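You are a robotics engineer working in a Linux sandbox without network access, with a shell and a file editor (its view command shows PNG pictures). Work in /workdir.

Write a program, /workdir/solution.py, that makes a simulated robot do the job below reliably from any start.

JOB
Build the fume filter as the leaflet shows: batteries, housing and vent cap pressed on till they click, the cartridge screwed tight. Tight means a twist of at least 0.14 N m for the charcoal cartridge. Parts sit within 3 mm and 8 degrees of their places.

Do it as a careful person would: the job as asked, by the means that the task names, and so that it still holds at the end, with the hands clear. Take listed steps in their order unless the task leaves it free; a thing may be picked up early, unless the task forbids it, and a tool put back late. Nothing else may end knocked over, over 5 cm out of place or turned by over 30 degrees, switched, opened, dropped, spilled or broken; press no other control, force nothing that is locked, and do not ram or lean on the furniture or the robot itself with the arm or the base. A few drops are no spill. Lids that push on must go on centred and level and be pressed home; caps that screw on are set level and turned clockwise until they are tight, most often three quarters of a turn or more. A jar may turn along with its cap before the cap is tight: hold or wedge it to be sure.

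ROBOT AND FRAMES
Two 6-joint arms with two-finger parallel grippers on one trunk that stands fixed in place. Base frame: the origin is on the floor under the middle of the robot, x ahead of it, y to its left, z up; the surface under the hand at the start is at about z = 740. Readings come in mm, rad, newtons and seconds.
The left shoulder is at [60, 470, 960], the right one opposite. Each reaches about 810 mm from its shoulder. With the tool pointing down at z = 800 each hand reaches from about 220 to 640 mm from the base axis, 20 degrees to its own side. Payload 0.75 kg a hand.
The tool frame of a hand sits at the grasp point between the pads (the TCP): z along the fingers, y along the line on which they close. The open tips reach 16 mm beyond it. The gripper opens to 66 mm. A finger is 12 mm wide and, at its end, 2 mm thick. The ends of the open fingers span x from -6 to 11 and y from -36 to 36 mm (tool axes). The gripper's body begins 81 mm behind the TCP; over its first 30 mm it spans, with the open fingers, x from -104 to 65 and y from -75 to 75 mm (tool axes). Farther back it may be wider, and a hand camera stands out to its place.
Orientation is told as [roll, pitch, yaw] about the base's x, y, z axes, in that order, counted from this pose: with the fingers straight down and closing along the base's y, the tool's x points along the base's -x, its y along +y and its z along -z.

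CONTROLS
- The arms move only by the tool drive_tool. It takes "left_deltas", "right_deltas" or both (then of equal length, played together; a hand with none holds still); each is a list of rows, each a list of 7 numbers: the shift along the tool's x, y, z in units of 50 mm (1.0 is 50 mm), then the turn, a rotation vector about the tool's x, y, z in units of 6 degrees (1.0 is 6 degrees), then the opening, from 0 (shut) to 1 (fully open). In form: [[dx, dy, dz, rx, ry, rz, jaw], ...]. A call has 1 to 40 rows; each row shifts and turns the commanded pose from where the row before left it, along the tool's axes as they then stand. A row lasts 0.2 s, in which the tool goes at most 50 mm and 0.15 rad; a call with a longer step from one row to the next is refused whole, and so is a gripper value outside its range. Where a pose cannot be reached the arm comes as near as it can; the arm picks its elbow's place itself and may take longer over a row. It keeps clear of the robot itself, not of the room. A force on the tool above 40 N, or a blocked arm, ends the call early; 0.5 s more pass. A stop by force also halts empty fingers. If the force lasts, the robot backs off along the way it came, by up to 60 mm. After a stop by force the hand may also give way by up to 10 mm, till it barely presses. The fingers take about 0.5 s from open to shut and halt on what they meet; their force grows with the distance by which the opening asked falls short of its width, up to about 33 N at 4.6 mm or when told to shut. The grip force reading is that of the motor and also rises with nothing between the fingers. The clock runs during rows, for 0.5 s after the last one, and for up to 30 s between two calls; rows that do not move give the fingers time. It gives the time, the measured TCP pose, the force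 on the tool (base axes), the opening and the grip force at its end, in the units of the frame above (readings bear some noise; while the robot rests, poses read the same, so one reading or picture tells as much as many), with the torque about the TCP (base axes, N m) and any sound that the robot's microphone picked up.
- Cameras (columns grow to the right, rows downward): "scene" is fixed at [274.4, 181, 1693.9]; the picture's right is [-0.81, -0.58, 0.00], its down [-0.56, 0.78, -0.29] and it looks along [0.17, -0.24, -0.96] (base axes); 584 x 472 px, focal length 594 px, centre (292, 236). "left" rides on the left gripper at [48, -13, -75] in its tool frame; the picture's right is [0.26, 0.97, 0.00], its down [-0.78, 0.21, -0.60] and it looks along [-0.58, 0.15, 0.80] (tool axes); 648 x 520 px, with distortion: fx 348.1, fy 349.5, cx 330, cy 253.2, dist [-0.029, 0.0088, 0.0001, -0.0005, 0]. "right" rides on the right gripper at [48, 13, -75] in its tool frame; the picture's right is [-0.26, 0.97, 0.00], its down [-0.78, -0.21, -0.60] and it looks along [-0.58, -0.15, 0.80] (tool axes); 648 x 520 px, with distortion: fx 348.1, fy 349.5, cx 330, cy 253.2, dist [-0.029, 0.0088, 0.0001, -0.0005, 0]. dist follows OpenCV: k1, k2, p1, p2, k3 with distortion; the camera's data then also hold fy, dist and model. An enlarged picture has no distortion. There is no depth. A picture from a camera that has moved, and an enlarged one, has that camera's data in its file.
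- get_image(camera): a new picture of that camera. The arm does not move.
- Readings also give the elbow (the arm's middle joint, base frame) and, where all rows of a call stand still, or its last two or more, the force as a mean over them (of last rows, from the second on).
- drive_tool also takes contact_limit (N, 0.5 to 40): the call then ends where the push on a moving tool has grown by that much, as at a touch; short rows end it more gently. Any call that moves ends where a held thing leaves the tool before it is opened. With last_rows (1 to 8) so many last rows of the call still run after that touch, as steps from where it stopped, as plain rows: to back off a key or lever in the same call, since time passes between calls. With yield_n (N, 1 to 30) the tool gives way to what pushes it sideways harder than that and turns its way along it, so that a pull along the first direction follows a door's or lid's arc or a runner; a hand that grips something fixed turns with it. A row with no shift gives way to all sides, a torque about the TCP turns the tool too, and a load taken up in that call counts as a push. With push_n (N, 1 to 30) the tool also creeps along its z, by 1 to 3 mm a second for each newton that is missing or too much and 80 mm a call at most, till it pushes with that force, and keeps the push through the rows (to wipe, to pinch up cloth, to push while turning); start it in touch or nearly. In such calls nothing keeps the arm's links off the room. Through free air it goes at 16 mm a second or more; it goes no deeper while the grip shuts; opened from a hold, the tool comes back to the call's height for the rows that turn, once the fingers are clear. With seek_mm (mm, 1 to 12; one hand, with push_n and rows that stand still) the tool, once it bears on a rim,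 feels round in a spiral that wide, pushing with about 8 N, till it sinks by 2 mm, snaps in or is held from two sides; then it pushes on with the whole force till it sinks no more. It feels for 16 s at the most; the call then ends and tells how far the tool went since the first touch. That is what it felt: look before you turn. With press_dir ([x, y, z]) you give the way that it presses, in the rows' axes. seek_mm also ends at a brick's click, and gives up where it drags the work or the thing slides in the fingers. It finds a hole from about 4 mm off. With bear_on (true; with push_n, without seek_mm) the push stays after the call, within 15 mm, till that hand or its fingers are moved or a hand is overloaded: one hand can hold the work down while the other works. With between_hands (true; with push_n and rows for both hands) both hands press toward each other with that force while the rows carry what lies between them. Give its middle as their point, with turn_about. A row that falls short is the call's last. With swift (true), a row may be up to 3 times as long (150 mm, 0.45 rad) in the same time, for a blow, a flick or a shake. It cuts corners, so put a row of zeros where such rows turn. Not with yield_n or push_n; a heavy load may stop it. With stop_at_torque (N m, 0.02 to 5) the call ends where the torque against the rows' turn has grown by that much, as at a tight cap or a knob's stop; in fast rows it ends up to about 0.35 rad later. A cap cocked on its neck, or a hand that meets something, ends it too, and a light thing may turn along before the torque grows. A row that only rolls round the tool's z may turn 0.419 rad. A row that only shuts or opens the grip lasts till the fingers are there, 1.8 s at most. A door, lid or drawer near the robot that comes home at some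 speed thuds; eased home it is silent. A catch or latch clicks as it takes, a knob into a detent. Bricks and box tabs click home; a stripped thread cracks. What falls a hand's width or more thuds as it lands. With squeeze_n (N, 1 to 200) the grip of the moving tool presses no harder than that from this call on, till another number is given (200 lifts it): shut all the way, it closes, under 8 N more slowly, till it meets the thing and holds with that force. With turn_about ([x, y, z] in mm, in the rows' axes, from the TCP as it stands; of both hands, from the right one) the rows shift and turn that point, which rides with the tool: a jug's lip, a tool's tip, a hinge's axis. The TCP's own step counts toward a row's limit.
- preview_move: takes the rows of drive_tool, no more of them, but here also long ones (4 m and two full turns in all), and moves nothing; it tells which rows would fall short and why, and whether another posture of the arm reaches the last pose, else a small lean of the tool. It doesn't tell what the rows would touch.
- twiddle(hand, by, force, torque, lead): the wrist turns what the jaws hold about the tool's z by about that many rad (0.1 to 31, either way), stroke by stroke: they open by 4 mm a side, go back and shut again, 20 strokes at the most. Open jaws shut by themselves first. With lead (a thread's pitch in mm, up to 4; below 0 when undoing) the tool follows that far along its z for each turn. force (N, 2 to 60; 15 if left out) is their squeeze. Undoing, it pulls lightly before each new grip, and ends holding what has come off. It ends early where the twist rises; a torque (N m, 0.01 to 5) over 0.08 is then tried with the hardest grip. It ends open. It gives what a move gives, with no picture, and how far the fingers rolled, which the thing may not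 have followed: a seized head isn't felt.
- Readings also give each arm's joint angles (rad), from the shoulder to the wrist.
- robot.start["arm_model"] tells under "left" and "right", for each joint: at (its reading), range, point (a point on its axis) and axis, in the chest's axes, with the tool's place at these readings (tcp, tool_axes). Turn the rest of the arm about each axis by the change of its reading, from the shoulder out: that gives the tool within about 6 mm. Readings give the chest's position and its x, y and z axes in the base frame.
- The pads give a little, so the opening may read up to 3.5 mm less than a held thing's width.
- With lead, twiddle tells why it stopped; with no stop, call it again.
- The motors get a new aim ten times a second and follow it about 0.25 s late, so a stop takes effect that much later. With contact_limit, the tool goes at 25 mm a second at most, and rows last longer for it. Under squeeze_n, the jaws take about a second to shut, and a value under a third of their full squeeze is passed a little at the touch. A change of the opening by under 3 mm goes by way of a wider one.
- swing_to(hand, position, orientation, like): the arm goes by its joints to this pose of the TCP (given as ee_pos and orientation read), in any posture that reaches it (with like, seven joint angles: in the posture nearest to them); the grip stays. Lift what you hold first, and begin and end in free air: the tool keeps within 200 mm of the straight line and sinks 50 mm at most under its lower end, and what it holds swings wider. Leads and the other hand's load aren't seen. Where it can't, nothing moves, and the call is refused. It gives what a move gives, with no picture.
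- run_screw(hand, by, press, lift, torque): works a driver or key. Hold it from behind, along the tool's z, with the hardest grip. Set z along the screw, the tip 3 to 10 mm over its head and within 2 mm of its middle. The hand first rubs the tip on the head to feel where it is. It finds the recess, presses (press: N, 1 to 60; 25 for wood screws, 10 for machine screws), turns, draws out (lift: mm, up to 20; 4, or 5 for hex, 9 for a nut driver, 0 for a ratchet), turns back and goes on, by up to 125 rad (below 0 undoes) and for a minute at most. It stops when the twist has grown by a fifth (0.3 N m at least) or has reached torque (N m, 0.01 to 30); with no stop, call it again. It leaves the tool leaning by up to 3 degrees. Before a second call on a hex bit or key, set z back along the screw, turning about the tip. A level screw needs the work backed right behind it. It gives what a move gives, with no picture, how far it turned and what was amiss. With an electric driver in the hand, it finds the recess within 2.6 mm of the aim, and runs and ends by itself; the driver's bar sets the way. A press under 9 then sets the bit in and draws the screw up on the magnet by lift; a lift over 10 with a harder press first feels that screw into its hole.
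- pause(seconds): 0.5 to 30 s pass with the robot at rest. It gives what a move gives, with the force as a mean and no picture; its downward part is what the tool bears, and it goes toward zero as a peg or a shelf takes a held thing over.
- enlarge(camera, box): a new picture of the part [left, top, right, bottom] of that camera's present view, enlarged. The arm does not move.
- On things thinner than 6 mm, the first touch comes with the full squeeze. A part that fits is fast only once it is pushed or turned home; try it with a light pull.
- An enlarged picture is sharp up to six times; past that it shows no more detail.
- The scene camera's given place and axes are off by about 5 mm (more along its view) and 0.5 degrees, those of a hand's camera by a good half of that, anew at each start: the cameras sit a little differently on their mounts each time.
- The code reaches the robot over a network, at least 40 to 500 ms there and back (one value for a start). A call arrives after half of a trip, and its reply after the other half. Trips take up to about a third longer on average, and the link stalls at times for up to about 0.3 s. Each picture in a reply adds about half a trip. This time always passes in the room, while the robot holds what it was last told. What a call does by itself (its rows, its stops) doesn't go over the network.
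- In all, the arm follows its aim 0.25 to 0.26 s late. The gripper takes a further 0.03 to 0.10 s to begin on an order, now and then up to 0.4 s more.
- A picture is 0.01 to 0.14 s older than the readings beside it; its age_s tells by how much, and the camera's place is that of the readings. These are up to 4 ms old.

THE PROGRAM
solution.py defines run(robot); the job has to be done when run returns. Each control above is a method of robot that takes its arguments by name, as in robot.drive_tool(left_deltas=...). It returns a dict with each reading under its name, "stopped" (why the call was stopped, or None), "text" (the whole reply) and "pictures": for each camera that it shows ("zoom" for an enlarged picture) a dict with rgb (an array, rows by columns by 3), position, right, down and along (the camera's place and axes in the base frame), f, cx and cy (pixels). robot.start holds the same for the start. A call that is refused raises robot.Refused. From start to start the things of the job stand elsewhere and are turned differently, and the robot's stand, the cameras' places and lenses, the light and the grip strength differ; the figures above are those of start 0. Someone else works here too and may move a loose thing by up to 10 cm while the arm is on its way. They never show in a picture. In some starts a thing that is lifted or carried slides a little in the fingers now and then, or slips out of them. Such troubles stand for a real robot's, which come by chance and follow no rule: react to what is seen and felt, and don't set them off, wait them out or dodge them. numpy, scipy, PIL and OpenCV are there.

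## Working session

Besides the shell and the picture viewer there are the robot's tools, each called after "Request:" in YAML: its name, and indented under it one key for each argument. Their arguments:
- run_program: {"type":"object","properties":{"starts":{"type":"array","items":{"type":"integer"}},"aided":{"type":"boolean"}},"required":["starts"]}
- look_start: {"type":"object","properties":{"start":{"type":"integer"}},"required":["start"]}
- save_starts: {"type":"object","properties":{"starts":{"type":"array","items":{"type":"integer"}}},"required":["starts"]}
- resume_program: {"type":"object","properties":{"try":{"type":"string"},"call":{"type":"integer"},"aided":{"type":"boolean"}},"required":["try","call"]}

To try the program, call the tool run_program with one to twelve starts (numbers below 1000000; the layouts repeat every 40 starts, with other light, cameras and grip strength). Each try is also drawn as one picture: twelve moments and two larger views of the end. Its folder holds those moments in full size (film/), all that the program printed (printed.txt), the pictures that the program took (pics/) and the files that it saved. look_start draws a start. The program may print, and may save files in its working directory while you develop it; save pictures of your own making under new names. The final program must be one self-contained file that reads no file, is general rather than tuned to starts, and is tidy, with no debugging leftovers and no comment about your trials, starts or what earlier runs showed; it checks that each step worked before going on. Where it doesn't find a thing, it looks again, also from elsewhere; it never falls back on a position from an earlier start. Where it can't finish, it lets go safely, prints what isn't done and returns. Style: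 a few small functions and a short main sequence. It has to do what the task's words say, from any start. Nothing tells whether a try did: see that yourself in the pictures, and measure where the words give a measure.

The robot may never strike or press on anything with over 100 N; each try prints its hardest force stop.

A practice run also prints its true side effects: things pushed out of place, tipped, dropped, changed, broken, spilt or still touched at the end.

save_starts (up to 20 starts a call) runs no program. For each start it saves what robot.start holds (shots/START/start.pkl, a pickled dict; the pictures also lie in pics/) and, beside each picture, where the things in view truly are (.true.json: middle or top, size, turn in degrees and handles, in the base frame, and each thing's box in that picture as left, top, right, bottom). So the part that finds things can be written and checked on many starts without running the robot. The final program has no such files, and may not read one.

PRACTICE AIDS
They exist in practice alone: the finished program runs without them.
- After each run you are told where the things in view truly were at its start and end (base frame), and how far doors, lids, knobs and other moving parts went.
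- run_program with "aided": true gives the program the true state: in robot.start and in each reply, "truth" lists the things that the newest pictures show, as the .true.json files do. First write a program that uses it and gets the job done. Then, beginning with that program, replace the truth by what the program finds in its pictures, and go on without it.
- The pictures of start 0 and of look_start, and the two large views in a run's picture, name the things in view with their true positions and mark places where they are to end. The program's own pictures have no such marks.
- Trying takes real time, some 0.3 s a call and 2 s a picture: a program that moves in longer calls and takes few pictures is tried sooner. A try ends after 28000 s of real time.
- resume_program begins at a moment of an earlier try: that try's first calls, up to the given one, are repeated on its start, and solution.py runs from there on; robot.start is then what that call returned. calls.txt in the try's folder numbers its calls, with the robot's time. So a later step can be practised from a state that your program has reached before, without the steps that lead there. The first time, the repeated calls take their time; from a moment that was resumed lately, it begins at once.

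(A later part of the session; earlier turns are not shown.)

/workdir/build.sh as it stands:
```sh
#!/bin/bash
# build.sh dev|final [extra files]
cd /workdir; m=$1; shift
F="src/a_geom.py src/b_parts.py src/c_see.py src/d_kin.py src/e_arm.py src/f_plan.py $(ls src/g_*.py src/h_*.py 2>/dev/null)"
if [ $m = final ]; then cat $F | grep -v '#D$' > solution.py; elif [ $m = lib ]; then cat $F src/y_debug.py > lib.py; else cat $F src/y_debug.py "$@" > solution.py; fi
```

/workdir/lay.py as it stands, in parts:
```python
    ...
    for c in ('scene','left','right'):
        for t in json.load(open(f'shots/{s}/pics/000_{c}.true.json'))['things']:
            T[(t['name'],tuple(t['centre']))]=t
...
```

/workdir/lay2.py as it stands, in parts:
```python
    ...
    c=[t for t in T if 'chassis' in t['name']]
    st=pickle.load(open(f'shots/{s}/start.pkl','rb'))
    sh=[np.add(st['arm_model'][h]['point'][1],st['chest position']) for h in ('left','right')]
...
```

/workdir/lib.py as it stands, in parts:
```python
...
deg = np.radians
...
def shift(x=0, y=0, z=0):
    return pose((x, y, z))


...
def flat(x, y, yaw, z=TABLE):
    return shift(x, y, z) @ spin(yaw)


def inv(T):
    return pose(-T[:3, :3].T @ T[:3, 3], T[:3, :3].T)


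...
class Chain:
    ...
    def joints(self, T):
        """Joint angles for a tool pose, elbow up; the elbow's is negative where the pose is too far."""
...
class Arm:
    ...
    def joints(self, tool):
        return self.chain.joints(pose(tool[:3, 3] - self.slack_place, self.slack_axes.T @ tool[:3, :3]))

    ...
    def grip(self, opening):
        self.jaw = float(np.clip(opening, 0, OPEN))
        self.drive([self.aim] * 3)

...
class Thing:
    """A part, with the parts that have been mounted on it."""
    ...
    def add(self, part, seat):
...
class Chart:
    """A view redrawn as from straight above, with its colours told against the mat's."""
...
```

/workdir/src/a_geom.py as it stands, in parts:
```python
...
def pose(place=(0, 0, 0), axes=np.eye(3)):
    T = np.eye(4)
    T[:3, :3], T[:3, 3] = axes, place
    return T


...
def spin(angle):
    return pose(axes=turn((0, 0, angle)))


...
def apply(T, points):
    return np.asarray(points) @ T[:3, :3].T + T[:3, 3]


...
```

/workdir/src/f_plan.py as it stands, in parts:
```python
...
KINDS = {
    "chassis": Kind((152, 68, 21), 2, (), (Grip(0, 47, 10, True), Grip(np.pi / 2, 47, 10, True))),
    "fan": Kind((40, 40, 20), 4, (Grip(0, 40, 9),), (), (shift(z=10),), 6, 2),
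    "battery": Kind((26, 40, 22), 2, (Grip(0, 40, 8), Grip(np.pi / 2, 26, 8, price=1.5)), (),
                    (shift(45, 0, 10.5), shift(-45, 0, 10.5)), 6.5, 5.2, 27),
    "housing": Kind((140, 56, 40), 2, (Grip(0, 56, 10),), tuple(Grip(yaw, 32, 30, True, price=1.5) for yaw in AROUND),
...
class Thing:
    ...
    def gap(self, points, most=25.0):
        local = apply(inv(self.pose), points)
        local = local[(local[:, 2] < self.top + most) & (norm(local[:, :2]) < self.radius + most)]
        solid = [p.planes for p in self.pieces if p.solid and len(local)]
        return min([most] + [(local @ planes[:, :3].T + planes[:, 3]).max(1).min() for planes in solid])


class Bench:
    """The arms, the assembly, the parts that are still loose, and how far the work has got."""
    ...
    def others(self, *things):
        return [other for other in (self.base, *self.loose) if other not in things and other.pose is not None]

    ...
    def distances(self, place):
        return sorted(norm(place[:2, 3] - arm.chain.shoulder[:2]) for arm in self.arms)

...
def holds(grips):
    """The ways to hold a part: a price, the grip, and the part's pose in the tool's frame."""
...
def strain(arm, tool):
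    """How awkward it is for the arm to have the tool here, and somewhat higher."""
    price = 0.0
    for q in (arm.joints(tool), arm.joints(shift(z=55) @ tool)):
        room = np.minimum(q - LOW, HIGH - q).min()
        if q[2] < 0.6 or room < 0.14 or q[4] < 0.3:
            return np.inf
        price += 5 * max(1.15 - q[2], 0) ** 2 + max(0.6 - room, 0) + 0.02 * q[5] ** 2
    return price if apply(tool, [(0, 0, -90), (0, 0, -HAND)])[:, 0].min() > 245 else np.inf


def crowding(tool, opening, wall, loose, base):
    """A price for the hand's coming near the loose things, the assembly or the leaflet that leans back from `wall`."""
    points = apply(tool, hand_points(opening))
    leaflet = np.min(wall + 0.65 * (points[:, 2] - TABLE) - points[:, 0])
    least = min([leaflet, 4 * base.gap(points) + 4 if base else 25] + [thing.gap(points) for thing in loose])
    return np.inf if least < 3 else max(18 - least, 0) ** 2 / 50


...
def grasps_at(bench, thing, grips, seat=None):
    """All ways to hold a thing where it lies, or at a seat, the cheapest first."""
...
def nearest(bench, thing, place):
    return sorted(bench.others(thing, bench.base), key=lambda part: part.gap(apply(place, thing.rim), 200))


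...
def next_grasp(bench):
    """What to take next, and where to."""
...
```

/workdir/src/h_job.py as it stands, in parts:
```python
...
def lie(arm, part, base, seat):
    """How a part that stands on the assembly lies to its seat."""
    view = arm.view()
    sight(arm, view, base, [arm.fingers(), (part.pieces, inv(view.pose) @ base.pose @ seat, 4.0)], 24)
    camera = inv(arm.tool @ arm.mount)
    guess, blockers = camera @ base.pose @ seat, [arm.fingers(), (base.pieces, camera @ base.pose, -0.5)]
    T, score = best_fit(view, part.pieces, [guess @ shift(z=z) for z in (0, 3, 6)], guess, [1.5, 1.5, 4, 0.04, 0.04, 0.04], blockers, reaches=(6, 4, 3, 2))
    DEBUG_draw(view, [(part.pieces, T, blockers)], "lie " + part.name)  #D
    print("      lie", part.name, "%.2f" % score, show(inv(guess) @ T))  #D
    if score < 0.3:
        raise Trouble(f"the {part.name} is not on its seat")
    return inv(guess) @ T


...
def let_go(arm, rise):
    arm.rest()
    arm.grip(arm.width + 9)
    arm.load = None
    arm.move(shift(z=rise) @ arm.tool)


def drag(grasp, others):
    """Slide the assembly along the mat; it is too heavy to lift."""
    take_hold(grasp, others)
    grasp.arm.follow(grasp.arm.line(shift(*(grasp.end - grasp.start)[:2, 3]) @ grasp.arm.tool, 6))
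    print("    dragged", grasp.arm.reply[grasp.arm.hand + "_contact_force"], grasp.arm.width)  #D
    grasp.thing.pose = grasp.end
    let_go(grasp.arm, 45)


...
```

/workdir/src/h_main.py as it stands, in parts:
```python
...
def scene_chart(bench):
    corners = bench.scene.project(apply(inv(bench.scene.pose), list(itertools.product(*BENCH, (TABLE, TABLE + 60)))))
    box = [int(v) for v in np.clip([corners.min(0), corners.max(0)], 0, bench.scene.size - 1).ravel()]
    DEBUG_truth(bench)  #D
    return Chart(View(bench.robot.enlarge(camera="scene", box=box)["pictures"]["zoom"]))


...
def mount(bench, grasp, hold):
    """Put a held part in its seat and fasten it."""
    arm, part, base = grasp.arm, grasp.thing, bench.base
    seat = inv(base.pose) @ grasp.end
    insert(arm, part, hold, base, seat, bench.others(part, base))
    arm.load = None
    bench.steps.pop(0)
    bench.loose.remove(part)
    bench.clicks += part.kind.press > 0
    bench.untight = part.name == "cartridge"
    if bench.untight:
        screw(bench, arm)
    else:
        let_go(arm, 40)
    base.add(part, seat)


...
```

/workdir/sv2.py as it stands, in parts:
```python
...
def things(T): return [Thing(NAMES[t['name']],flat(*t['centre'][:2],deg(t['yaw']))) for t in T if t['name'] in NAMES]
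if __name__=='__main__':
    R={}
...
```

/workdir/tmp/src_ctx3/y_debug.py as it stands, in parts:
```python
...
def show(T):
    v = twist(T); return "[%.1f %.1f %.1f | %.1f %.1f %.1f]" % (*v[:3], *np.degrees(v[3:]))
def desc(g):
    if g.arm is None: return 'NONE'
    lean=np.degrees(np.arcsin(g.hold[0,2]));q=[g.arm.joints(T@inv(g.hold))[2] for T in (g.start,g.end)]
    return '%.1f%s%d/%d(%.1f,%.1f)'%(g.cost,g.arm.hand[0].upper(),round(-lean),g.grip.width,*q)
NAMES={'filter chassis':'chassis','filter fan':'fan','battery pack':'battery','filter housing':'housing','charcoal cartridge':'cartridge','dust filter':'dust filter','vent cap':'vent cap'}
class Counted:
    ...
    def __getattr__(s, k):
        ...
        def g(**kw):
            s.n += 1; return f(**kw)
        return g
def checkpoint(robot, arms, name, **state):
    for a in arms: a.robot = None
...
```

```bash
cd /workdir && python3 - <<'E'
p='src/h_job.py';s=open(p).read()
s=s.replace('''    """How a part that stands on the assembly lies to its seat."""''','''    """How the part that was mounted last lies to its seat."""''')
s=s.replace("(base.pieces, camera @ base.pose, -0.5)]","(base.pieces[:-len(part.pieces)], camera @ base.pose, -0.5)]")
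s=s.replace('''    grasp.thing.pose = grasp.end
''','')
open(p,'w').write(s)
p='src/h_main.py';s=open(p).read()
s=s.replace("    DEBUG_truth(bench)  #D\n","")
s=s.replace('''        let_go(arm, 40)
    base.add(part, seat)
''','''        let_go(arm, 40)
        if not part.kind.press: lie(arm, part, base, seat); bench.robot.tell()  #D
''').replace('''    arm.load = None
    bench.steps.pop(0)''','''    arm.load = None
    base.add(part, seat)
    bench.steps.pop(0)''')
open(p,'w').write(s)
p='src/y_debug.py';s=open(p).read()
s=s.replace('''            s.n += 1; return f(**kw)
        return g
''','''            s.n += 1; r = f(**kw)
            if r.get('truth'): s.truth = r['truth']
            if k == 'enlarge':
                s.tell(); cv2.imwrite('z%03d.jpg' % s.n, r['pictures']['zoom']['rgb'][..., ::-1])
            return r
        return g
    truth = ()
    def tell(s):
        T = [t for t in s.truth if t['name'] in NAMES]
        if T: print('TRUTH', s.n, *['%s %d,%d,%d y%d%s;' % (NAMES[t['name']][:4], *t['centre'][:2], t['foot_top_z'][0] - 740, t['yaw'], ' TILT%d' % t['tilt'] if t['tilt'] else '') for t in T])
''')
s=s.replace("q=[g.arm.joints(T@inv(g.hold))[2] for T in (g.start,g.end)]","q=[g.arm.joints(T@inv(g.hold))[2] for T in (g.start,g.end)]")
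s=s.replace("""'%.1f%s%d/%d(%.1f,%.1f)'%(g.cost,g.arm.hand[0].upper(),round(-lean),g.grip.width,*q)""","""'%.1f%s%d/%d(%.1f,%.1f)'%(g.cost,g.arm.hand[0].upper(),round(-lean),g.grip.width,*q)+('' if g.mounts else '[%d,%d>%d,%d]'%(*g.start[:2,3],*g.end[:2,3]))""")
open(p,'w').write(s)
E
./build.sh lib; cat > plantest.py <<'E'
import sys,json,pickle,time,io,contextlib
from lib import *
class R: pass
def load(s):
    r=R();r.start=pickle.load(open(f'shots/{s}/start.pkl','rb'));T={}
    for c in ('scene','left','right'):
        for t in json.load(open(f'shots/{s}/pics/000_{c}.true.json'))['things']:
            if t['name'] in NAMES: T[(t['name'],tuple(t['centre']))]=Thing(NAMES[t['name']],flat(*t['centre'][:2],deg(t['yaw'])))
    with contextlib.redirect_stdout(io.StringIO()): b=Bench(r)
    things=list(T.values());b.base=[t for t in things if t.name=='chassis'][0];b.loose=[t for t in things if t is not b.base]
    b.mat=Chart(b.scene).mat
    return b
def sim(s):
    b=load(s);o=[];t0=time.time();tm=0
    if len(b.loose)<7: o.append('MISSING')
    for k in range(20):
        if not b.steps: break
        try: t1=time.time();g=next_grasp(b);tm=max(tm,time.time()-t1)
        except Exception as e: o.append('FAIL '+repr(e));break
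        t=g.thing;o.append(t.name[:3]+' '+desc(g))
        if g.mounts: b.base.add(t,b.steps.pop(0)[1]);b.loose.remove(t)
        elif t is b.base: t.pose=shift(*(g.end-g.start)[:2,3])@t.pose
        else: t.pose=g.end
    return '%d %s %.1fs max %.1f'%(s,' '.join(o),time.time()-t0,tm)
if __name__=='__main__':
    from multiprocessing import Pool
    for l in Pool(2).imap(sim,[int(a) for a in sys.argv[1:]] or range(20)): print(l,flush=True)
E
OMP_NUM_THREADS=1 python3 plantest.py
```

```text
0 fan 0.6L8/40(1.6,1.3) bat 3.7R8/40(1.9,1.4)[353,-168>290,0] bat 0.5L8/40(1.4,1.5) bat 5.0R8/26(1.6,1.4)[431,-168>290,0] bat 1.0L16/40(1.6,1.3) hou 3.0L24/56(1.0,1.5) car 3.9R8/50(1.3,1.4)[457,-100>290,0] car 0.6L0/50(1.2,1.2) dus 0.1L8/34(1.9,1.3) ven 3.1R40/50(1.6,1.1) 5.6s max 2.1
1 fan 0.4L8/40(2.1,1.4) bat 2.8L32/40(1.0,1.6) bat 4.2R0/40(1.2,1.6)[439,-107>290,-75] bat 0.9L16/40(1.2,1.7) hou 0.7L8/56(1.4,1.4) car 0.3L0/50(1.3,1.3) dus 1.4L24/34(1.1,1.7) ven 3.7R16/50(1.3,1.4)[526,-131>290,25] ven 0.2L8/50(1.5,1.4) 2.8s max 1.0
2 fan 4.2L8/40(2.0,1.4)[342,196>290,0] fan 0.8R16/40(1.5,1.4) bat 1.1R8/40(2.1,1.1) bat 1.8R16/40(1.0,1.3) hou 6.6L24/32(1.1,1.6)[555,84>390,25] hou 1.5R16/56(1.1,1.2) car 0.7R0/50(1.6,1.1) dus 1.0R16/34(1.1,1.4) ven 0.8R16/50(1.2,1.4) 1.4s max 0.7
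3 cha 6.1L24/47(1.1,1.2)[490,45>385,-30] fan 0.7R8/40(1.8,1.2) bat 0.5R8/40(1.7,1.4) bat 1.2R16/40(1.7,1.1) hou 2.0R24/56(1.0,1.4) car 1.6R0/50(1.0,1.1) dus 1.1L24/34(1.5,1.3) ven 1.2R16/50(1.0,1.4) 0.4s max 0.2
4 bat 7.6R32/40(1.0,1.1)[508,8>290,125] hou 8.4L0/56(1.4,1.7)[472,201>415,200] ven 5.6R16/50(1.5,1.5)[479,-130>415,-75] ven 5.6R8/50(1.4,1.4)[415,-75>415,-75] ven 5.6R8/50(1.4,1.4)[415,-75>415,-75] ven 5.6R8/50(1.4,1.4)[415,-75>415,-75] ven 5.6R8/50(1.4,1.4)[415,-75>415,-75] ven 5.6R8/50(1.4,1.4)[415,-75>415,-75] ven 5.6R8/50(1.4,1.4)[415,-75>415,-75] ven 5.6R8/50(1.4,1.4)[415,-75>415,-75] ven 5.6R8/50(1.4,1.4)[415,-75>415,-75] ven 5.6R8/50(1.4,1.4)[415,-75>415,-75] ven 5.6R8/50(1.4,1.4)[415,-75>415,-75] ven 5.6R8/50(1.4,1.4)[415,-75>415,-75] ven 5.6R8/50(1.4,1.4)[415,-75>415,-75] ven 5.6R8/50(1.4,1.4)[415,-75>415,-75] ven 5.6R8/50(1.4,1.4)[415,-75>415,-75] ven 5.6R8/50(1.4,1.4)[415,-75>415,-75] ven 5.6R8/50(1.4,1.4)[415,-75>415,-75] ven 5.6R8/50(1.4,1.4)[415,-75>415,-75] 20.0s max 2.6
5 fan 0.9L8/40(1.6,1.1) bat 1.5R16/40(1.6,1.1) bat 4.3R32/40(1.2,0.9) hou 1.2L8/56(1.5,1.1) car 5.4L16/50(1.0,2.0)[320,-78>365,175] car 1.8L0/50(1.8,0.9) dus 0.5L16/34(1.5,1.3) ven 5.8R32/50(0.9,1.4) 1.9s max 0.9
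6 fan 2.1L16/40(1.0,1.3) bat 3.9R32/40(1.1,1.0) bat 5.6R32/40(1.0,1.1)[531,-21>290,125] bat 0.6L8/40(1.9,1.3) hou 1.6L8/56(1.1,1.1) car 5.0R24/50(2.1,1.0)[339,-145>290,125] car 1.2L0/50(1.8,1.0) dus 0.4L8/34(2.0,1.2) ven 1.0R24/50(1.7,1.3) 3.4s max 1.5
7 fan 1.0R16/40(1.9,1.2) bat 2.0R24/40(1.6,1.1) bat 0.8R8/40(1.8,1.2) hou 6.8L24/32(1.0,2.0)[583,104>340,100] hou 2.2L24/56(1.6,1.0) car 7.1R32/50(0.9,1.9)[551,-13>290,-25] car 2.7R0/50(1.4,0.9) dus 1.8L24/34(1.8,1.0) ven 1.3R24/50(1.2,1.4) 0.6s max 0.2
8 fan 1.0R16/40(1.7,1.2) bat 0.5R8/40(2.0,1.3) bat 3.1R32/40(1.0,1.3) hou 6.3L24/32(1.2,1.6)[565,125>465,175] hou 1.8L24/56(1.8,1.1) car 4.0R0/50(0.9,0.9) dus 1.1L24/34(1.8,1.2) ven 0.5R16/50(1.7,1.2) 1.1s max 0.6
9 fan 0.7L8/40(1.5,1.3) bat 1.7R16/40(1.4,1.1) bat 5.2R24/26(1.2,1.8)[539,-87>440,-200] bat 0.7R8/40(1.7,1.2) hou 5.0L16/32(1.1,2.0)[499,62>315,175] hou 0.7L8/56(2.0,1.2) car 1.2R0/50(1.8,1.0) dus 0.2L8/34(1.9,1.2) ven 0.5R16/50(1.6,1.3) 3.1s max 1.2
10 fan 5.9R16/40(1.2,1.6)[384,5>390,-100] cha 7.1L32/47(0.9,1.7)[511,4>406,64] fan 3.0R32/40(1.8,1.0) bat 4.2R24/40(1.0,0.9) bat 6.5R24/26(1.2,1.5)[626,-240>415,-50] bat 2.1L24/40(1.1,1.3) hou 2.5L16/56(0.9,1.4) car 2.3L0/50(0.8,1.2) dus 0.3L8/34(1.4,1.3) ven 2.3R32/50(1.3,1.2) 4.0s max 2.1
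11 cha 4.3R16/47(1.1,1.3)[475,-57>430,-57] fan 3.6L32/40(2.2,1.0) bat 1.8R16/40(1.7,1.1) bat 4.0L8/40(1.4,1.5)[425,111>290,25] bat 0.8R8/40(1.3,1.4) hou 5.0L40/56(1.6,1.1) car 1.4R0/50(1.4,1.0) dus 2.2L32/34(2.3,1.1) ven 0.4R8/50(1.9,1.2) 2.2s max 0.9
12 cha 2.7R16/47(1.2,1.5)[495,-88>480,-148] fan 3.8L8/40(1.5,1.2)[441,157>290,-25] fan 0.5R8/40(1.5,1.4) bat 0.2R8/40(1.7,1.6) hou 5.1L16/32(1.1,1.2)[575,155>340,-25] hou 2.9R8/56(1.3,1.3)[340,-25>340,-25] hou 2.9R8/56(1.3,1.3)[340,-25>340,-25] hou 2.9R8/56(1.3,1.3)[340,-25>340,-25] hou 2.9R8/56(1.3,1.3)[340,-25>340,-25] hou 2.9R8/56(1.3,1.3)[340,-25>340,-25] hou 2.9R8/56(1.3,1.3)[340,-25>340,-25] hou 2.9R8/56(1.3,1.3)[340,-25>340,-25] hou 2.9R8/56(1.3,1.3)[340,-25>340,-25] hou 2.9R8/56(1.3,1.3)[340,-25>340,-25] hou 2.9R8/56(1.3,1.3)[340,-25>340,-25] hou 2.9R8/56(1.3,1.3)[340,-25>340,-25] hou 2.9R8/56(1.3,1.3)[340,-25>340,-25] hou 2.9R8/56(1.3,1.3)[340,-25>340,-25] hou 2.9R8/56(1.3,1.3)[340,-25>340,-25] hou 2.9R8/56(1.3,1.3)[340,-25>340,-25] 24.6s max 1.9
13 fan 0.9L16/40(1.4,1.5) bat 2.0R8/40(1.0,1.1) bat 2.1R24/40(1.3,1.3) hou 6.3R40/32(1.1,1.1)[565,-17>415,100] hou 0.6L16/56(1.6,1.5) car 0.8R0/50(1.4,1.1) dus 0.2L8/34(2.0,1.2) ven 0.2R8/50(2.0,1.2) 0.9s max 0.7
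14 fan 3.1R24/40(1.0,1.2) bat 1.2R8/40(2.2,1.1) bat 3.2R24/40(1.6,0.9) hou 1.1L8/56(1.4,1.2) car 5.1R24/50(1.6,1.0)[516,-161>290,125] car 1.0L0/50(1.8,1.0) dus 0.3L8/34(1.7,1.2) ven 0.9R16/50(1.9,1.1) 1.7s max 0.7
15 bat 5.3R0/40(1.4,1.9)[350,-66>290,-150] cha 6.4L32/47(1.1,1.0)[488,9>398,-51] fan 3.0L32/40(1.6,1.1) bat 1.1R8/40(2.0,1.1) bat 3.4R8/40(1.3,1.3) hou 3.0L32/56(1.5,1.0) car 2.2R0/50(0.9,1.1) dus 1.5L24/34(1.9,1.1) ven 1.7L24/50(1.4,1.1) 2.2s max 0.7
16 bat 5.1L16/40(1.5,1.2)[385,117>365,-25] cha 5.8L32/47(1.1,1.7)[519,30>399,60] fan 0.5L8/40(2.0,1.3) bat 0.5L16/40(1.5,1.7) bat 1.5L16/40(1.2,1.2) hou 0.9L8/56(1.2,1.3) car 3.8L16/50(1.2,2.2)[269,-80>340,200] car 0.4L0/50(1.9,1.2) dus 0.4L8/34(1.4,1.3) ven 1.9R32/50(1.7,1.2) 1.7s max 0.9
17 fan 4.0L0/40(1.8,1.5)[322,156>290,50] fan 0.9R16/40(1.3,1.5) bat 0.8R8/40(1.9,1.1) bat 0.3R8/40(1.6,1.6) hou 4.7L24/56(0.9,1.5)[512,50>290,-25] hou 0.5R8/56(1.5,1.4) car 3.6L8/50(1.5,1.3)[406,96>290,-25] car 0.4R0/50(1.4,1.2) dus 3.5L16/34(1.5,1.4)[521,199>290,-25] dus 0.2R8/34(1.5,1.4) ven 0.1R8/50(1.9,1.4) 3.0s max 1.3
18 cha 2.6L16/47(1.2,1.5)[484,69>454,114] fan 0.7L16/40(1.5,1.5) bat 4.0R24/40(1.1,1.5)[513,-57>290,25] bat 0.2L8/40(1.5,1.6) bat 5.0R8/26(1.4,1.4)[461,-137>290,0] bat 1.0L16/40(1.6,1.3) hou 0.4L8/56(2.3,1.4) car 0.4L0/50(1.8,1.2) dus 0.2L8/34(1.6,1.3) ven 2.5L32/50(1.0,1.8) 3.7s max 1.6
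19 cha 3.5R16/47(1.0,1.5)[435,-7>405,-67] fan 2.6L32/40(2.3,1.1) bat 3.0R24/40(1.2,1.6) bat 2.6L16/40(2.0,1.1) hou 2.5L32/56(1.7,1.1) car 3.8L16/50(1.9,1.2)[481,307>290,-75] car 0.4R0/50(1.6,1.2) dus 1.4R24/34(1.1,1.6) ven 0.6R8/50(1.2,1.3) 1.6s max 0.7
```

```bash
cd /workdir && cat > pt2.py <<'E'
from plantest import *
for s,name in((4,'fan'),(12,'battery')):
    b=load(s);print(b.mat.ravel(),[(t.name,show(t.pose)) for t in b.others()])
    for t in b.loose:
        if t.name==name:
            print(show(t.pose),len(grasps_at(b,t,t.grips)))
            keep=b.loose;b.loose=[t];G=grasps_at(b,t,t.grips);print('alone',[(round(g.cost,1),g.arm.hand,g.grip.width,round(np.degrees(-np.arcsin(g.hold[0,2])))) for g in G[:6]]);b.loose=keep
            if not G:
                for (p,grip,hold),arm in itertools.product(holds(t.grips),b.arms):
                    for k in range(t.kind.sides):
                        T=t.pose@spin(2*np.pi*k/t.kind.sides)@inv(hold);q=arm.joints(T);q2=arm.joints(shift(z=55)@T)
                        if q[2]>0.3: print(arm.hand,grip.width,round(np.degrees(-np.arcsin(hold[0,2]))),k,q.round(2).tolist(),round(q2[2],2),strain(arm,T),crowding(T,60,max(555,t.pose[0,3]+35),[],None))
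E
python3 pt2.py
```

```text
[ 252.5 -215.   610.   280. ] [('chassis', '[377.0 46.0 740.0 | -0.0 -0.0 -154.0]'), ('fan', '[567.0 38.0 740.0 | 0.0 0.0 86.0]'), ('dust filter', '[294.0 237.0 740.0 | 0.0 0.0 32.0]'), ('battery', '[508.0 8.0 740.0 | 0.0 0.0 20.0]'), ('battery', '[549.0 -145.0 740.0 | 0.0 0.0 35.0]'), ('housing', '[472.0 201.0 740.0 | -0.0 -0.0 -121.0]'), ('cartridge', '[323.0 -84.0 740.0 | 0.0 0.0 163.0]'), ('vent cap', '[479.0 -130.0 740.0 | 0.0 0.0 14.0]')]
[567.0 38.0 740.0 | 0.0 0.0 86.0] 0
alone []
left 40 24 3 [0.79, 1.28, 0.42, -0.3, 1.14, 0.8] 0.36 inf 0.0
left 40 32 3 [0.82, 1.14, 0.74, -0.48, 0.88, 0.99] 0.74 inf 0.0
left 40 40 2 [0.53, 1.29, 0.51, 0.7, 1.11, -1.36] 0.53 inf inf
left 40 40 3 [0.84, 1.09, 0.92, -0.73, 0.74, 1.23] 0.93 inf 0.0
left 40 -30 1 [0.82, 1.14, 0.75, -0.45, 0.9, -2.18] 0.74 inf 0.0
[ 255.  -265.   612.5  230. ] [('chassis', '[495.0 -88.0 740.0 | -0.0 -0.0 -163.0]'), ('fan', '[441.0 157.0 740.0 | 0.0 0.0 101.0]'), ('dust filter', '[295.0 66.0 740.0 | -0.0 -0.0 -106.0]'), ('battery', '[356.0 -127.0 740.0 | 0.0 0.0 -15.0]'), ('battery', '[534.0 14.0 740.0 | 0.0 0.0 9.0]'), ('housing', '[575.0 155.0 740.0 | 0.0 0.0 85.0]'), ('cartridge', '[370.0 95.0 740.0 | 0.0 0.0 71.0]'), ('vent cap', '[303.0 -201.0 740.0 | 0.0 0.0 -83.0]')]
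[356.0 -127.0 740.0 | 0.0 0.0 -15.0] 18
alone [(np.float64(0.1), 'right', 40, 0), (np.float64(0.2), 'right', 40, 8), (np.float64(0.5), 'right', 40, 16), (np.float64(0.8), 'right', 40, -10), (np.float64(1.0), 'right', 40, 24), (np.float64(1.2), 'right', 40, -20)]
[534.0 14.0 740.0 | 0.0 0.0 9.0] 0
alone []
left 40 32 0 [0.91, 1.27, 0.49, -0.53, 1.15, 1.23] 0.48 inf 0.0
right 40 32 0 [0.9, 1.23, 0.58, -0.46, 0.96, 0.94] 0.57 inf 0.0
left 40 40 0 [0.95, 1.21, 0.67, -0.73, 1.04, 1.41] 0.69 inf 0.0
right 40 40 0 [0.93, 1.15, 0.8, -0.69, 0.78, 1.17] 0.81 inf 0.0
left 40 -30 1 [0.91, 1.27, 0.49, -0.5, 1.16, -1.92] 0.48 inf 0.0
right 40 -30 1 [0.9, 1.23, 0.58, -0.42, 0.98, -2.22] 0.58 inf 0.0
left 26 24 1 [0.68, 1.2, 0.58, 0.32, 1.06, -0.85] 0.56 inf 1.300254151735279
left 26 32 1 [0.65, 1.1, 0.83, 0.51, 0.85, -1.03] 0.82 inf 1.3567858011674077
left 26 40 1 [0.62, 1.06, 0.98, 0.76, 0.72, -1.28] 0.99 1.1014171410128186 2.2073176574774744
left 26 -20 0 [0.69, 1.25, 0.49, 0.25, 1.16, 2.35] 0.44 inf 1.2732010530706956
left 26 -30 0 [0.65, 1.1, 0.83, 0.47, 0.87, 2.14] 0.83 inf 1.5796261751727412
```

```bash
cd /workdir && python3 - <<'E'
p='src/f_plan.py';s=open(p).read()
s=s.replace("if q[2] < 0.6 or room < 0.14 or q[4] < 0.3:","if q[2] < 0.55 or room < 0.05 or q[4] < 0.3:")
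s=s.replace("max(0.6 - room, 0) + 0.02 * q[5] ** 2","max(0.6 - room, 0) + 20 * max(0.14 - room, 0) + 0.02 * q[5] ** 2")
open(p,'w').write(s)
E
./build.sh lib; cat > pt3.py <<'E'
from plantest import *
D={}
for s in range(20):
    b=load(s)
    for t in b.others(): D.setdefault(t.name,[]).append(int(b.distances(t.pose)[0]))
    print(s,b.mat.ravel(),end=';')
print()
for k,v in D.items(): print(k,sorted(v)[-10:])
b=load(0);b.base.pose=flat(0,2000,0)
for name in KINDS:
    t=Thing(name);b.loose=[t];row=[]
    for d in range(630,750,10):
        x=60+np.sqrt(d*d-440**2);n=0
        for yaw in np.arange(0,180,7.5):
            t.pose=flat(x,30,deg(yaw));n+=bool(grasps_at(b,t,t.grips))
        row.append('%d:%d'%(d,n))
    print(name,*row)
E
python3 pt3.py
```

```text
0 [ 255.  -262.5  607.5  227.5];1 [ 260.  -160.   615.   332.5];2 [ 250.  -275.   605.   212.5];3 [ 250.  -280.   610.   217.5];4 [ 252.5 -215.   610.   280. ];5 [ 252.5 -167.5  610.   325. ];6 [ 250.  -217.5  607.5  280. ];7 [270.  -60.  470.  171.9];8 [ 247.5 -260.   602.5  232.5];9 [ 252.5 -247.5  610.   247.5];10 [ 302.5 -257.5  660.   237.5];11 [ 197.5 -217.5  550.   275. ];12 [ 255.  -265.   612.5  230. ];13 [ 252.5 -265.   612.5  232.5];14 [ 245. -270.  600.  220.];15 [ 245.  -162.5  600.   332.5];16 [ 250. -165.  605.  325.];17 [ 255.  -267.5  610.   225. ];18 [ 255.  -170.   612.5  325. ];19 [ 255.  -157.5  617.5  337.5];
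chassis [568, 569, 578, 583, 585, 595, 604, 629, 635, 648]
fan [484, 492, 493, 496, 536, 539, 566, 606, 630, 666]
dust filter [480, 491, 492, 503, 516, 522, 530, 535, 554, 623]
battery [592, 596, 610, 613, 613, 619, 643, 646, 650, 657]
housing [551, 588, 599, 599, 603, 611, 617, 627, 638, 678]
cartridge [505, 506, 507, 509, 542, 550, 553, 565, 571, 670]
vent cap [545, 555, 560, 570, 576, 577, 609, 611, 620, 662]
chassis 630:24 640:24 650:24 660:24 670:24 680:20 690:16 700:14 710:6 720:0 730:0 740:0
fan 630:24 640:24 650:24 660:24 670:22 680:20 690:16 700:12 710:6 720:0 730:0 740:0
battery 630:24 640:24 650:24 660:24 670:22 680:20 690:16 700:12 710:6 720:0 730:0 740:0
housing 630:24 640:24 650:24 660:24 670:24 680:24 690:24 700:24 710:24 720:8 730:0 740:0
cartridge 630:24 640:24 650:24 660:24 670:24 680:24 690:24 700:24 710:24 720:0 730:0 740:0
dust filter 630:24 640:24 650:24 660:24 670:24 680:24 690:24 700:24 710:24 720:0 730:0 740:0
vent cap 630:24 640:24 650:24 660:24 670:24 680:24 690:24 700:24 710:24 720:0 730:0 740:0
```

```bash
cd /workdir && python3 - <<'E'
p='src/f_plan.py';s=open(p).read()
s=s.replace('''    return sorted(bench.others(thing, bench.base), key=lambda part: part.gap(apply(place, thing.rim), 200))
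''','''    """The loose parts that stand near a thing at a place, the nearest first."""
    gaps = {part: part.gap(apply(place, thing.rim), 100) for part in bench.others(thing, bench.base)}
    return sorted((part for part in gaps if gaps[part] < 80), key=gaps.get)
''')
open(p,'w').write(s)
E
./build.sh lib; OMP_NUM_THREADS=1 python3 plantest.py 4 12 10; ./build.sh dev
```

```text
4 fan 5.7L40/40(0.9,2.0)[567,38>290,125] fan 0.4L8/40(1.9,1.4) bat 2.6R16/40(1.2,1.2) bat 4.0R32/40(1.0,1.0) hou 0.9L0/56(1.4,1.2) car 4.0L24/50(1.2,2.0)[323,-84>390,175] car 0.3L0/50(1.7,1.2) dus 0.1L8/34(2.3,1.3) ven 1.2R24/50(1.6,1.2) 4.0s max 1.5
12 cha 2.7R16/47(1.2,1.5)[495,-88>480,-148] fan 3.8L8/40(1.5,1.2)[441,157>290,-25] fan 0.5R8/40(1.5,1.4) bat 0.2R8/40(1.7,1.6) bat 6.9R40/40(0.8,2.0)[534,14>290,-50] bat 0.9R16/40(1.7,1.3) hou 5.0L16/32(1.1,1.2)[575,155>340,-50] hou 0.5R8/56(1.5,1.4) car 3.7L8/50(1.6,1.3)[370,95>290,-25] car 0.5R0/50(1.4,1.2) dus 0.8R16/34(1.2,1.5) ven 0.1R8/50(2.2,1.3) 8.9s max 2.2
10 fan 5.9R16/40(1.2,1.6)[384,5>390,-100] cha 7.1L32/47(0.9,1.7)[511,4>406,64] fan 3.0R32/40(1.8,1.0) bat 4.2R24/40(1.0,0.9) bat 6.5R24/26(1.2,1.5)[626,-240>415,-50] bat 2.1L24/40(1.1,1.3) hou 2.5L16/56(0.9,1.4) car 2.3L0/50(0.8,1.2) dus 0.3L8/34(1.4,1.3) ven 2.3R32/50(1.3,1.2) 5.1s max 2.2
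```

Request:
run_program:
  starts: [2,3]
  aided: true

```text
start 2: the program ran to its end; ended at 776 s after 426 calls; force stops 0; side effects: none; picture: runs/028_start2/film.png
truly, at the start (base frame, mm): filter chassis middle [470.0, -115.0, 750.0], turned 111.0 degrees; filter fan middle [342.0, 196.0, 750.0], turned -172.0 degrees; dust filter middle [327.0, 71.0, 750.0], turned 11.0 degrees; battery pack middle [318.0, -186.0, 751.0], turned -155.0 degrees; battery pack middle [406.0, 10.0, 751.0], turned 100.0 degrees; filter housing middle [555.0, 84.0, 760.0], turned -116.0 degrees; charcoal cartridge middle [325.0, -80.0, 768.0], turned -126.0 degrees; vent cap middle [577.0, -229.0, 752.0], turned 79.0 degrees; locating cone middle [338.0, 287.0, 748.0], turned 90.0 degrees; pouring gate middle [430.0, 303.0, 749.0], turned -70.0 degrees; locating cone middle [350.0, 341.0, 748.0], turned 90.0 degrees; filter leaflet middle [736.0, -49.0, 873.0], turned -92.0 degrees; printed tram middle [438.0, 375.0, 751.0], turned -98.0 degrees; locating cone middle [338.0, 395.0, 748.0], turned 90.0 degrees; parting bed middle [533.0, 355.0, 751.0], turned -87.0 degrees
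truly, at the end (base frame, mm): filter chassis middle [469.0, -116.0, 750.0], turned 111.0 degrees; filter fan middle [469.0, -115.0, 761.0], turned 21.0 degrees; dust filter middle [469.0, -116.0, 843.0], turned -11.0 degrees; battery pack middle [453.0, -73.0, 763.0], turned -70.0 degrees; battery pack middle [485.0, -158.0, 762.0], turned 111.0 degrees; filter housing middle [469.0, -116.0, 771.0], turned -69.0 degrees; charcoal cartridge middle [469.0, -116.0, 812.0], turned -133.0 degrees; vent cap middle [469.0, -116.0, 846.0], turned 111.0 degrees; locating cone middle [338.0, 395.0, 748.0], turned 90.0 degrees; locating cone middle [350.0, 341.0, 748.0], turned 90.0 degrees; printed tram middle [438.0, 375.0, 751.0], turned -98.0 degrees; locating cone middle [338.0, 287.0, 748.0], turned 90.0 degrees; pouring gate middle [430.0, 303.0, 749.0], turned -70.0 degrees; short mould wall middle [319.0, 755.0, 773.0], turned -90.0 degrees; parting bed middle [533.0, 355.0, 751.0], turned -87.0 degrees; short mould wall middle [365.0, 755.0, 773.0], turned -90.0 degrees
115,11 y21; dust 469,-116,93 y-11; batt 453,-73,11 y-70 TILT2; batt 485,-158,11 y111; hous 469,-116,11 y-69; cart 469,-116,43 y-133; vent 577,-229,0 y79;
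TRUTH 395 chas 469,-116,0 y111; fan 469,-115,11 y21; dust 469,-116,93 y-11; batt 453,-73,11 y-70 TILT2; batt 485,-158,11 y111; hous 469,-116,11 y-69; cart 469,-116,43 y-133; vent 577,-229,0 y79;
      found chassis 1.25 [469.8 -123.2 740.0 | 0.0 0.0 -69.1] 4
      found vent cap 0.97 [578.4 -239.1 740.0 | 0.0 0.0 -0.8] 0
PLAN vent cap 0.7R16/50(1.3,1.4) True 395
  #155      sight vent cap 0.99 moved [-0.8 9.5 0.0 | 0.0 0.0 -10.4] slack [0.0 -0.0 3.3 | 1.7 -2.1 1.2]
  #156      sight vent cap 1.00 moved [0.3 -0.5 0.0 | 0.0 0.0 -0.2] slack [0.0 0.0 2.6 | 1.7 -2.1 1.2]
    reach vent cap 23 [-1.7 1.9 0.1 | -0.1 0.2 0.3]
  #157      sight vent cap 1.00 moved [-0.1 0.1 0.0 | 0.0 0.0 0.0] slack [0.0 0.0 2.8 | 1.7 -2.2 1.2]
    reach vent cap 23 [-0.5 2.1 -0.0 | 0.2 0.0 0.1]
  #158      sight vent cap 1.00 moved [0.2 0.0 0.0 | 0.0 0.0 -0.0] slack [0.0 0.0 2.8 | 1.7 -2.2 1.2]
    reach vent cap 23 [0.2 0.7 0.4 | -0.1 -0.1 0.3]
  #159      sight vent cap 0.98 moved [-0.3 -0.1 0.0 | 0.0 0.0 0.1] slack [0.0 0.0 2.6 | 1.7 -1.9 1.2]
    reach vent cap 0 [-0.9 0.5 -2.9 | 0.0 0.6 -0.2]
  #160      sight vent cap 0.97 moved [-0.1 0.1 0.0 | 0.0 0.0 -0.1] slack [0.0 0.0 2.6 | 1.8 -1.8 1.2]
    reach vent cap 0 [0.0 -0.1 -1.7 | -0.0 0.1 0.0]
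    gripped 47.2 33.3
  #161      held vent cap 1.00 change [-0.5 0.2 0.1 | 0.1 0.4 0.0] width 47.2
  #162      held vent cap 0.96 change [0.5 -0.1 -0.3 | 0.0 -0.2 0.1] width 47.2
  #163      sight chassis 0.85 moved [-3.5 1.2 0.0 | 0.0 0.0 0.0] slack [0.0 0.0 0.8 | 1.9 -1.4 1.3]
  #164      held vent cap 0.99 change [-0.4 0.1 0.3 | 0.0 0.1 0.0] width 47.2
  #165      sight chassis 0.92 moved [-0.7 -0.2 0.0 | 0.0 0.0 0.0] slack [0.0 -0.0 0.5 | 1.8 -1.4 1.3]
    line_up [0.0 -0.5 11.8 | -0.1 0.1 -0.1]
  #166      held vent cap 0.98 change [-0.2 0.0 0.1 | 0.0 0.1 0.0] width 47.2
  #167      sight chassis 0.93 moved [0.3 0.3 0.0 | 0.0 0.0 0.0] slack [0.0 -0.0 0.4 | 1.9 -1.3 1.3]
    DOWN vent cap [0.7 0.0 0.2 | 0.0 0.4 -0.0] [0.8, 0.7, 4.7]
      >> 760.4 right ['heard: snap']
    pressed 3 [4.1, 3.2, 12.6]
TRUTH 426 chas 469,-116,0 y111; fan 469,-115,11 y21; dust 469,-116,93 y-11; batt 453,-73,11 y-70 TILT2; batt 485,-158,11 y111; hous 469,-116,11 y-69; cart 469,-116,43 y-133; vent 469,-116,93 y111;
      found chassis 1.12 [469.9 -123.1 740.0 | 0.0 0.0 -69.2] 4
The fume filter is built.

start 3: the program ran to its end; ended at 618 s after 339 calls; force stops 0; side effects: none; picture: runs/028_start3/film.png
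truly, at the start (base frame, mm): filter chassis middle [490.0, 45.0, 750.0], turned -174.0 degrees; filter fan middle [354.0, -121.0, 750.0], turned 140.0 degrees; dust filter middle [506.0, 141.0, 750.0], turned 1.0 degrees; battery pack middle [451.0, -248.0, 751.0], turned 90.0 degrees; battery pack middle [436.0, -200.0, 751.0], turned 92.0 degrees; filter housing middle [333.0, 103.0, 760.0], turned -117.0 degrees; charcoal cartridge middle [502.0, -136.0, 768.0], turned 156.0 degrees; vent cap middle [592.0, -173.0, 752.0], turned -68.0 degrees; locating cone middle [338.0, 287.0, 748.0], turned 90.0 degrees; pouring gate middle [430.0, 303.0, 749.0], turned -70.0 degrees; locating cone middle [350.0, 341.0, 748.0], turned 90.0 degrees; locating cone middle [338.0, 395.0, 748.0], turned 90.0 degrees
truly, at the end (base frame, mm): filter chassis middle [375.0, -41.0, 750.0], turned -179.0 degrees; dust filter middle [375.0, -42.0, 843.0], turned -61.0 degrees; filter housing middle [375.0, -41.0, 771.0], turned -179.0 degrees; charcoal cartridge middle [375.0, -41.0, 812.0], turned -165.0 degrees; vent cap middle [375.0, -41.0, 846.0], turned -45.0 degrees; locating cone middle [338.0, 395.0, 748.0], turned 90.0 degrees; locating cone middle [350.0, 341.0, 748.0], turned 90.0 degrees; printed tram middle [438.0, 375.0, 751.0], turned -98.0 degrees; locating cone middle [338.0, 287.0, 748.0], turned 90.0 degrees; pouring gate middle [430.0, 303.0, 749.0], turned -70.0 degrees; scrap tray middle [496.0, -605.0, 753.0], turned 0.0 degrees; parting bed middle [533.0, 355.0, 751.0], turned -87.0 degrees; long mould wall middle [457.0, 755.0, 773.0], turned -90.0 degrees; thumb nut middle [436.0, -815.0, 794.0], turned -90.0 degrees
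 0.0] slack [-0.0 0.0 2.2 | 4.4 -0.6 -4.1]
    reach vent cap 23 [-1.4 0.8 -1.8 | 0.3 0.2 -0.1]
  #113      sight vent cap 1.00 moved [0.5 0.6 0.0 | 0.0 0.0 0.2] slack [0.0 0.0 1.2 | 4.3 -0.6 -4.1]
    reach vent cap 0 [-2.0 -0.3 -4.8 | -0.1 0.5 -0.0]
  #114      sight vent cap 1.00 moved [-0.6 -0.3 0.0 | 0.0 0.0 -0.0] slack [-0.0 0.0 2.0 | 4.4 -0.5 -4.1]
    reach vent cap 0 [-0.7 0.6 -3.4 | 0.2 0.2 -0.1]
  #115      sight vent cap 1.00 moved [0.7 0.1 0.0 | 0.0 0.0 0.0] slack [0.0 0.0 1.4 | 4.4 -0.6 -4.1]
    reach vent cap 0 [-1.9 -1.1 -4.0 | -0.2 0.2 0.3]
  #116      sight vent cap 1.00 moved [-0.6 0.0 0.0 | 0.0 0.0 -0.1] slack [0.0 0.0 2.3 | 4.3 -0.6 -4.1]
    reach vent cap 0 [0.8 -0.0 1.9 | 0.1 -0.2 -0.2]
    gripped 49.2 32.3
  #117      held vent cap 1.00 change [-0.0 0.0 -0.0 | -0.1 0.1 0.2] width 49.2
  #118      held vent cap 1.00 change [0.1 -0.0 -0.1 | -0.0 -0.0 -0.0] width 49.2
  #119      sight chassis 0.69 moved [-0.9 -2.6 0.0 | 0.0 0.0 0.0] slack [0.0 0.0 0.7 | 3.9 1.4 -4.4]
  #120      held vent cap 1.00 change [-0.1 -0.0 0.0 | -0.0 0.1 -0.0] width 49.2
  #121      sight chassis 0.64 moved [0.6 -0.6 0.0 | 0.0 0.0 0.0] slack [0.0 0.0 0.5 | 4.0 1.5 -4.6]
    line_up [1.7 0.8 13.1 | -0.0 -0.2 0.0]
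  #122      held vent cap 1.00 change [-0.0 -0.0 -0.0 | -0.0 0.0 -0.0] width 49.2
  #123      sight chassis 0.63 moved [-0.2 0.2 0.0 | 0.0 0.0 0.0] slack [0.0 0.0 0.7 | 3.9 1.5 -4.6]
    line_up [1.9 0.4 13.1 | 0.0 -0.2 0.0]
  #124      held vent cap 1.00 change [-0.0 0.0 0.0 | 0.0 -0.0 0.0] width 49.2
  #125      sight chassis 0.67 moved [0.2 -0.1 0.0 | 0.0 0.0 0.0] slack [0.0 -0.0 0.8 | 3.9 1.5 -4.5]
    line_up [0.2 -0.9 11.8 | -0.2 0.1 0.1]
  #126      held vent cap 1.00 change [-0.0 0.0 0.0 | 0.0 -0.0 -0.0] width 49.2
  #127      sight chassis 0.64 moved [-0.1 0.0 0.0 | 0.0 0.0 0.0] slack [0.0 0.0 0.8 | 3.9 1.5 -4.6]
    line_up [-0.3 -0.1 10.6 | 0.1 0.0 -0.1]
  #128      held vent cap 1.00 change [0.0 0.0 -0.0 | 0.0 -0.0 0.0] width 49.2
  #129      sight chassis 0.64 moved [0.2 0.1 0.0 | 0.0 0.0 0.0] slack [0.0 0.0 0.6 | 3.9 1.5 -4.5]
    DOWN vent cap [0.5 -0.5 0.2 | -0.0 0.1 -0.1] [1.4, 1.8, 6.2]
      >> 607.9 right ['heard: snap']
    pressed 3 [1.9, 4.8, 7.4]
TRUTH 339 chas 375,-41,0 y-179; fan 376,-41,11 y-179; dust 375,-42,93 y-61; batt 330,-42,11 y1 TILT1; batt 421,-40,11 y1 TILT1; hous 375,-41,11 y-179; cart 375,-41,43 y-165; vent 375,-41,93 y-45;
      found chassis 1.10 [378.4 -48.9 740.0 | 0.0 0.0 0.4] 3
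The fume filter is built.
```

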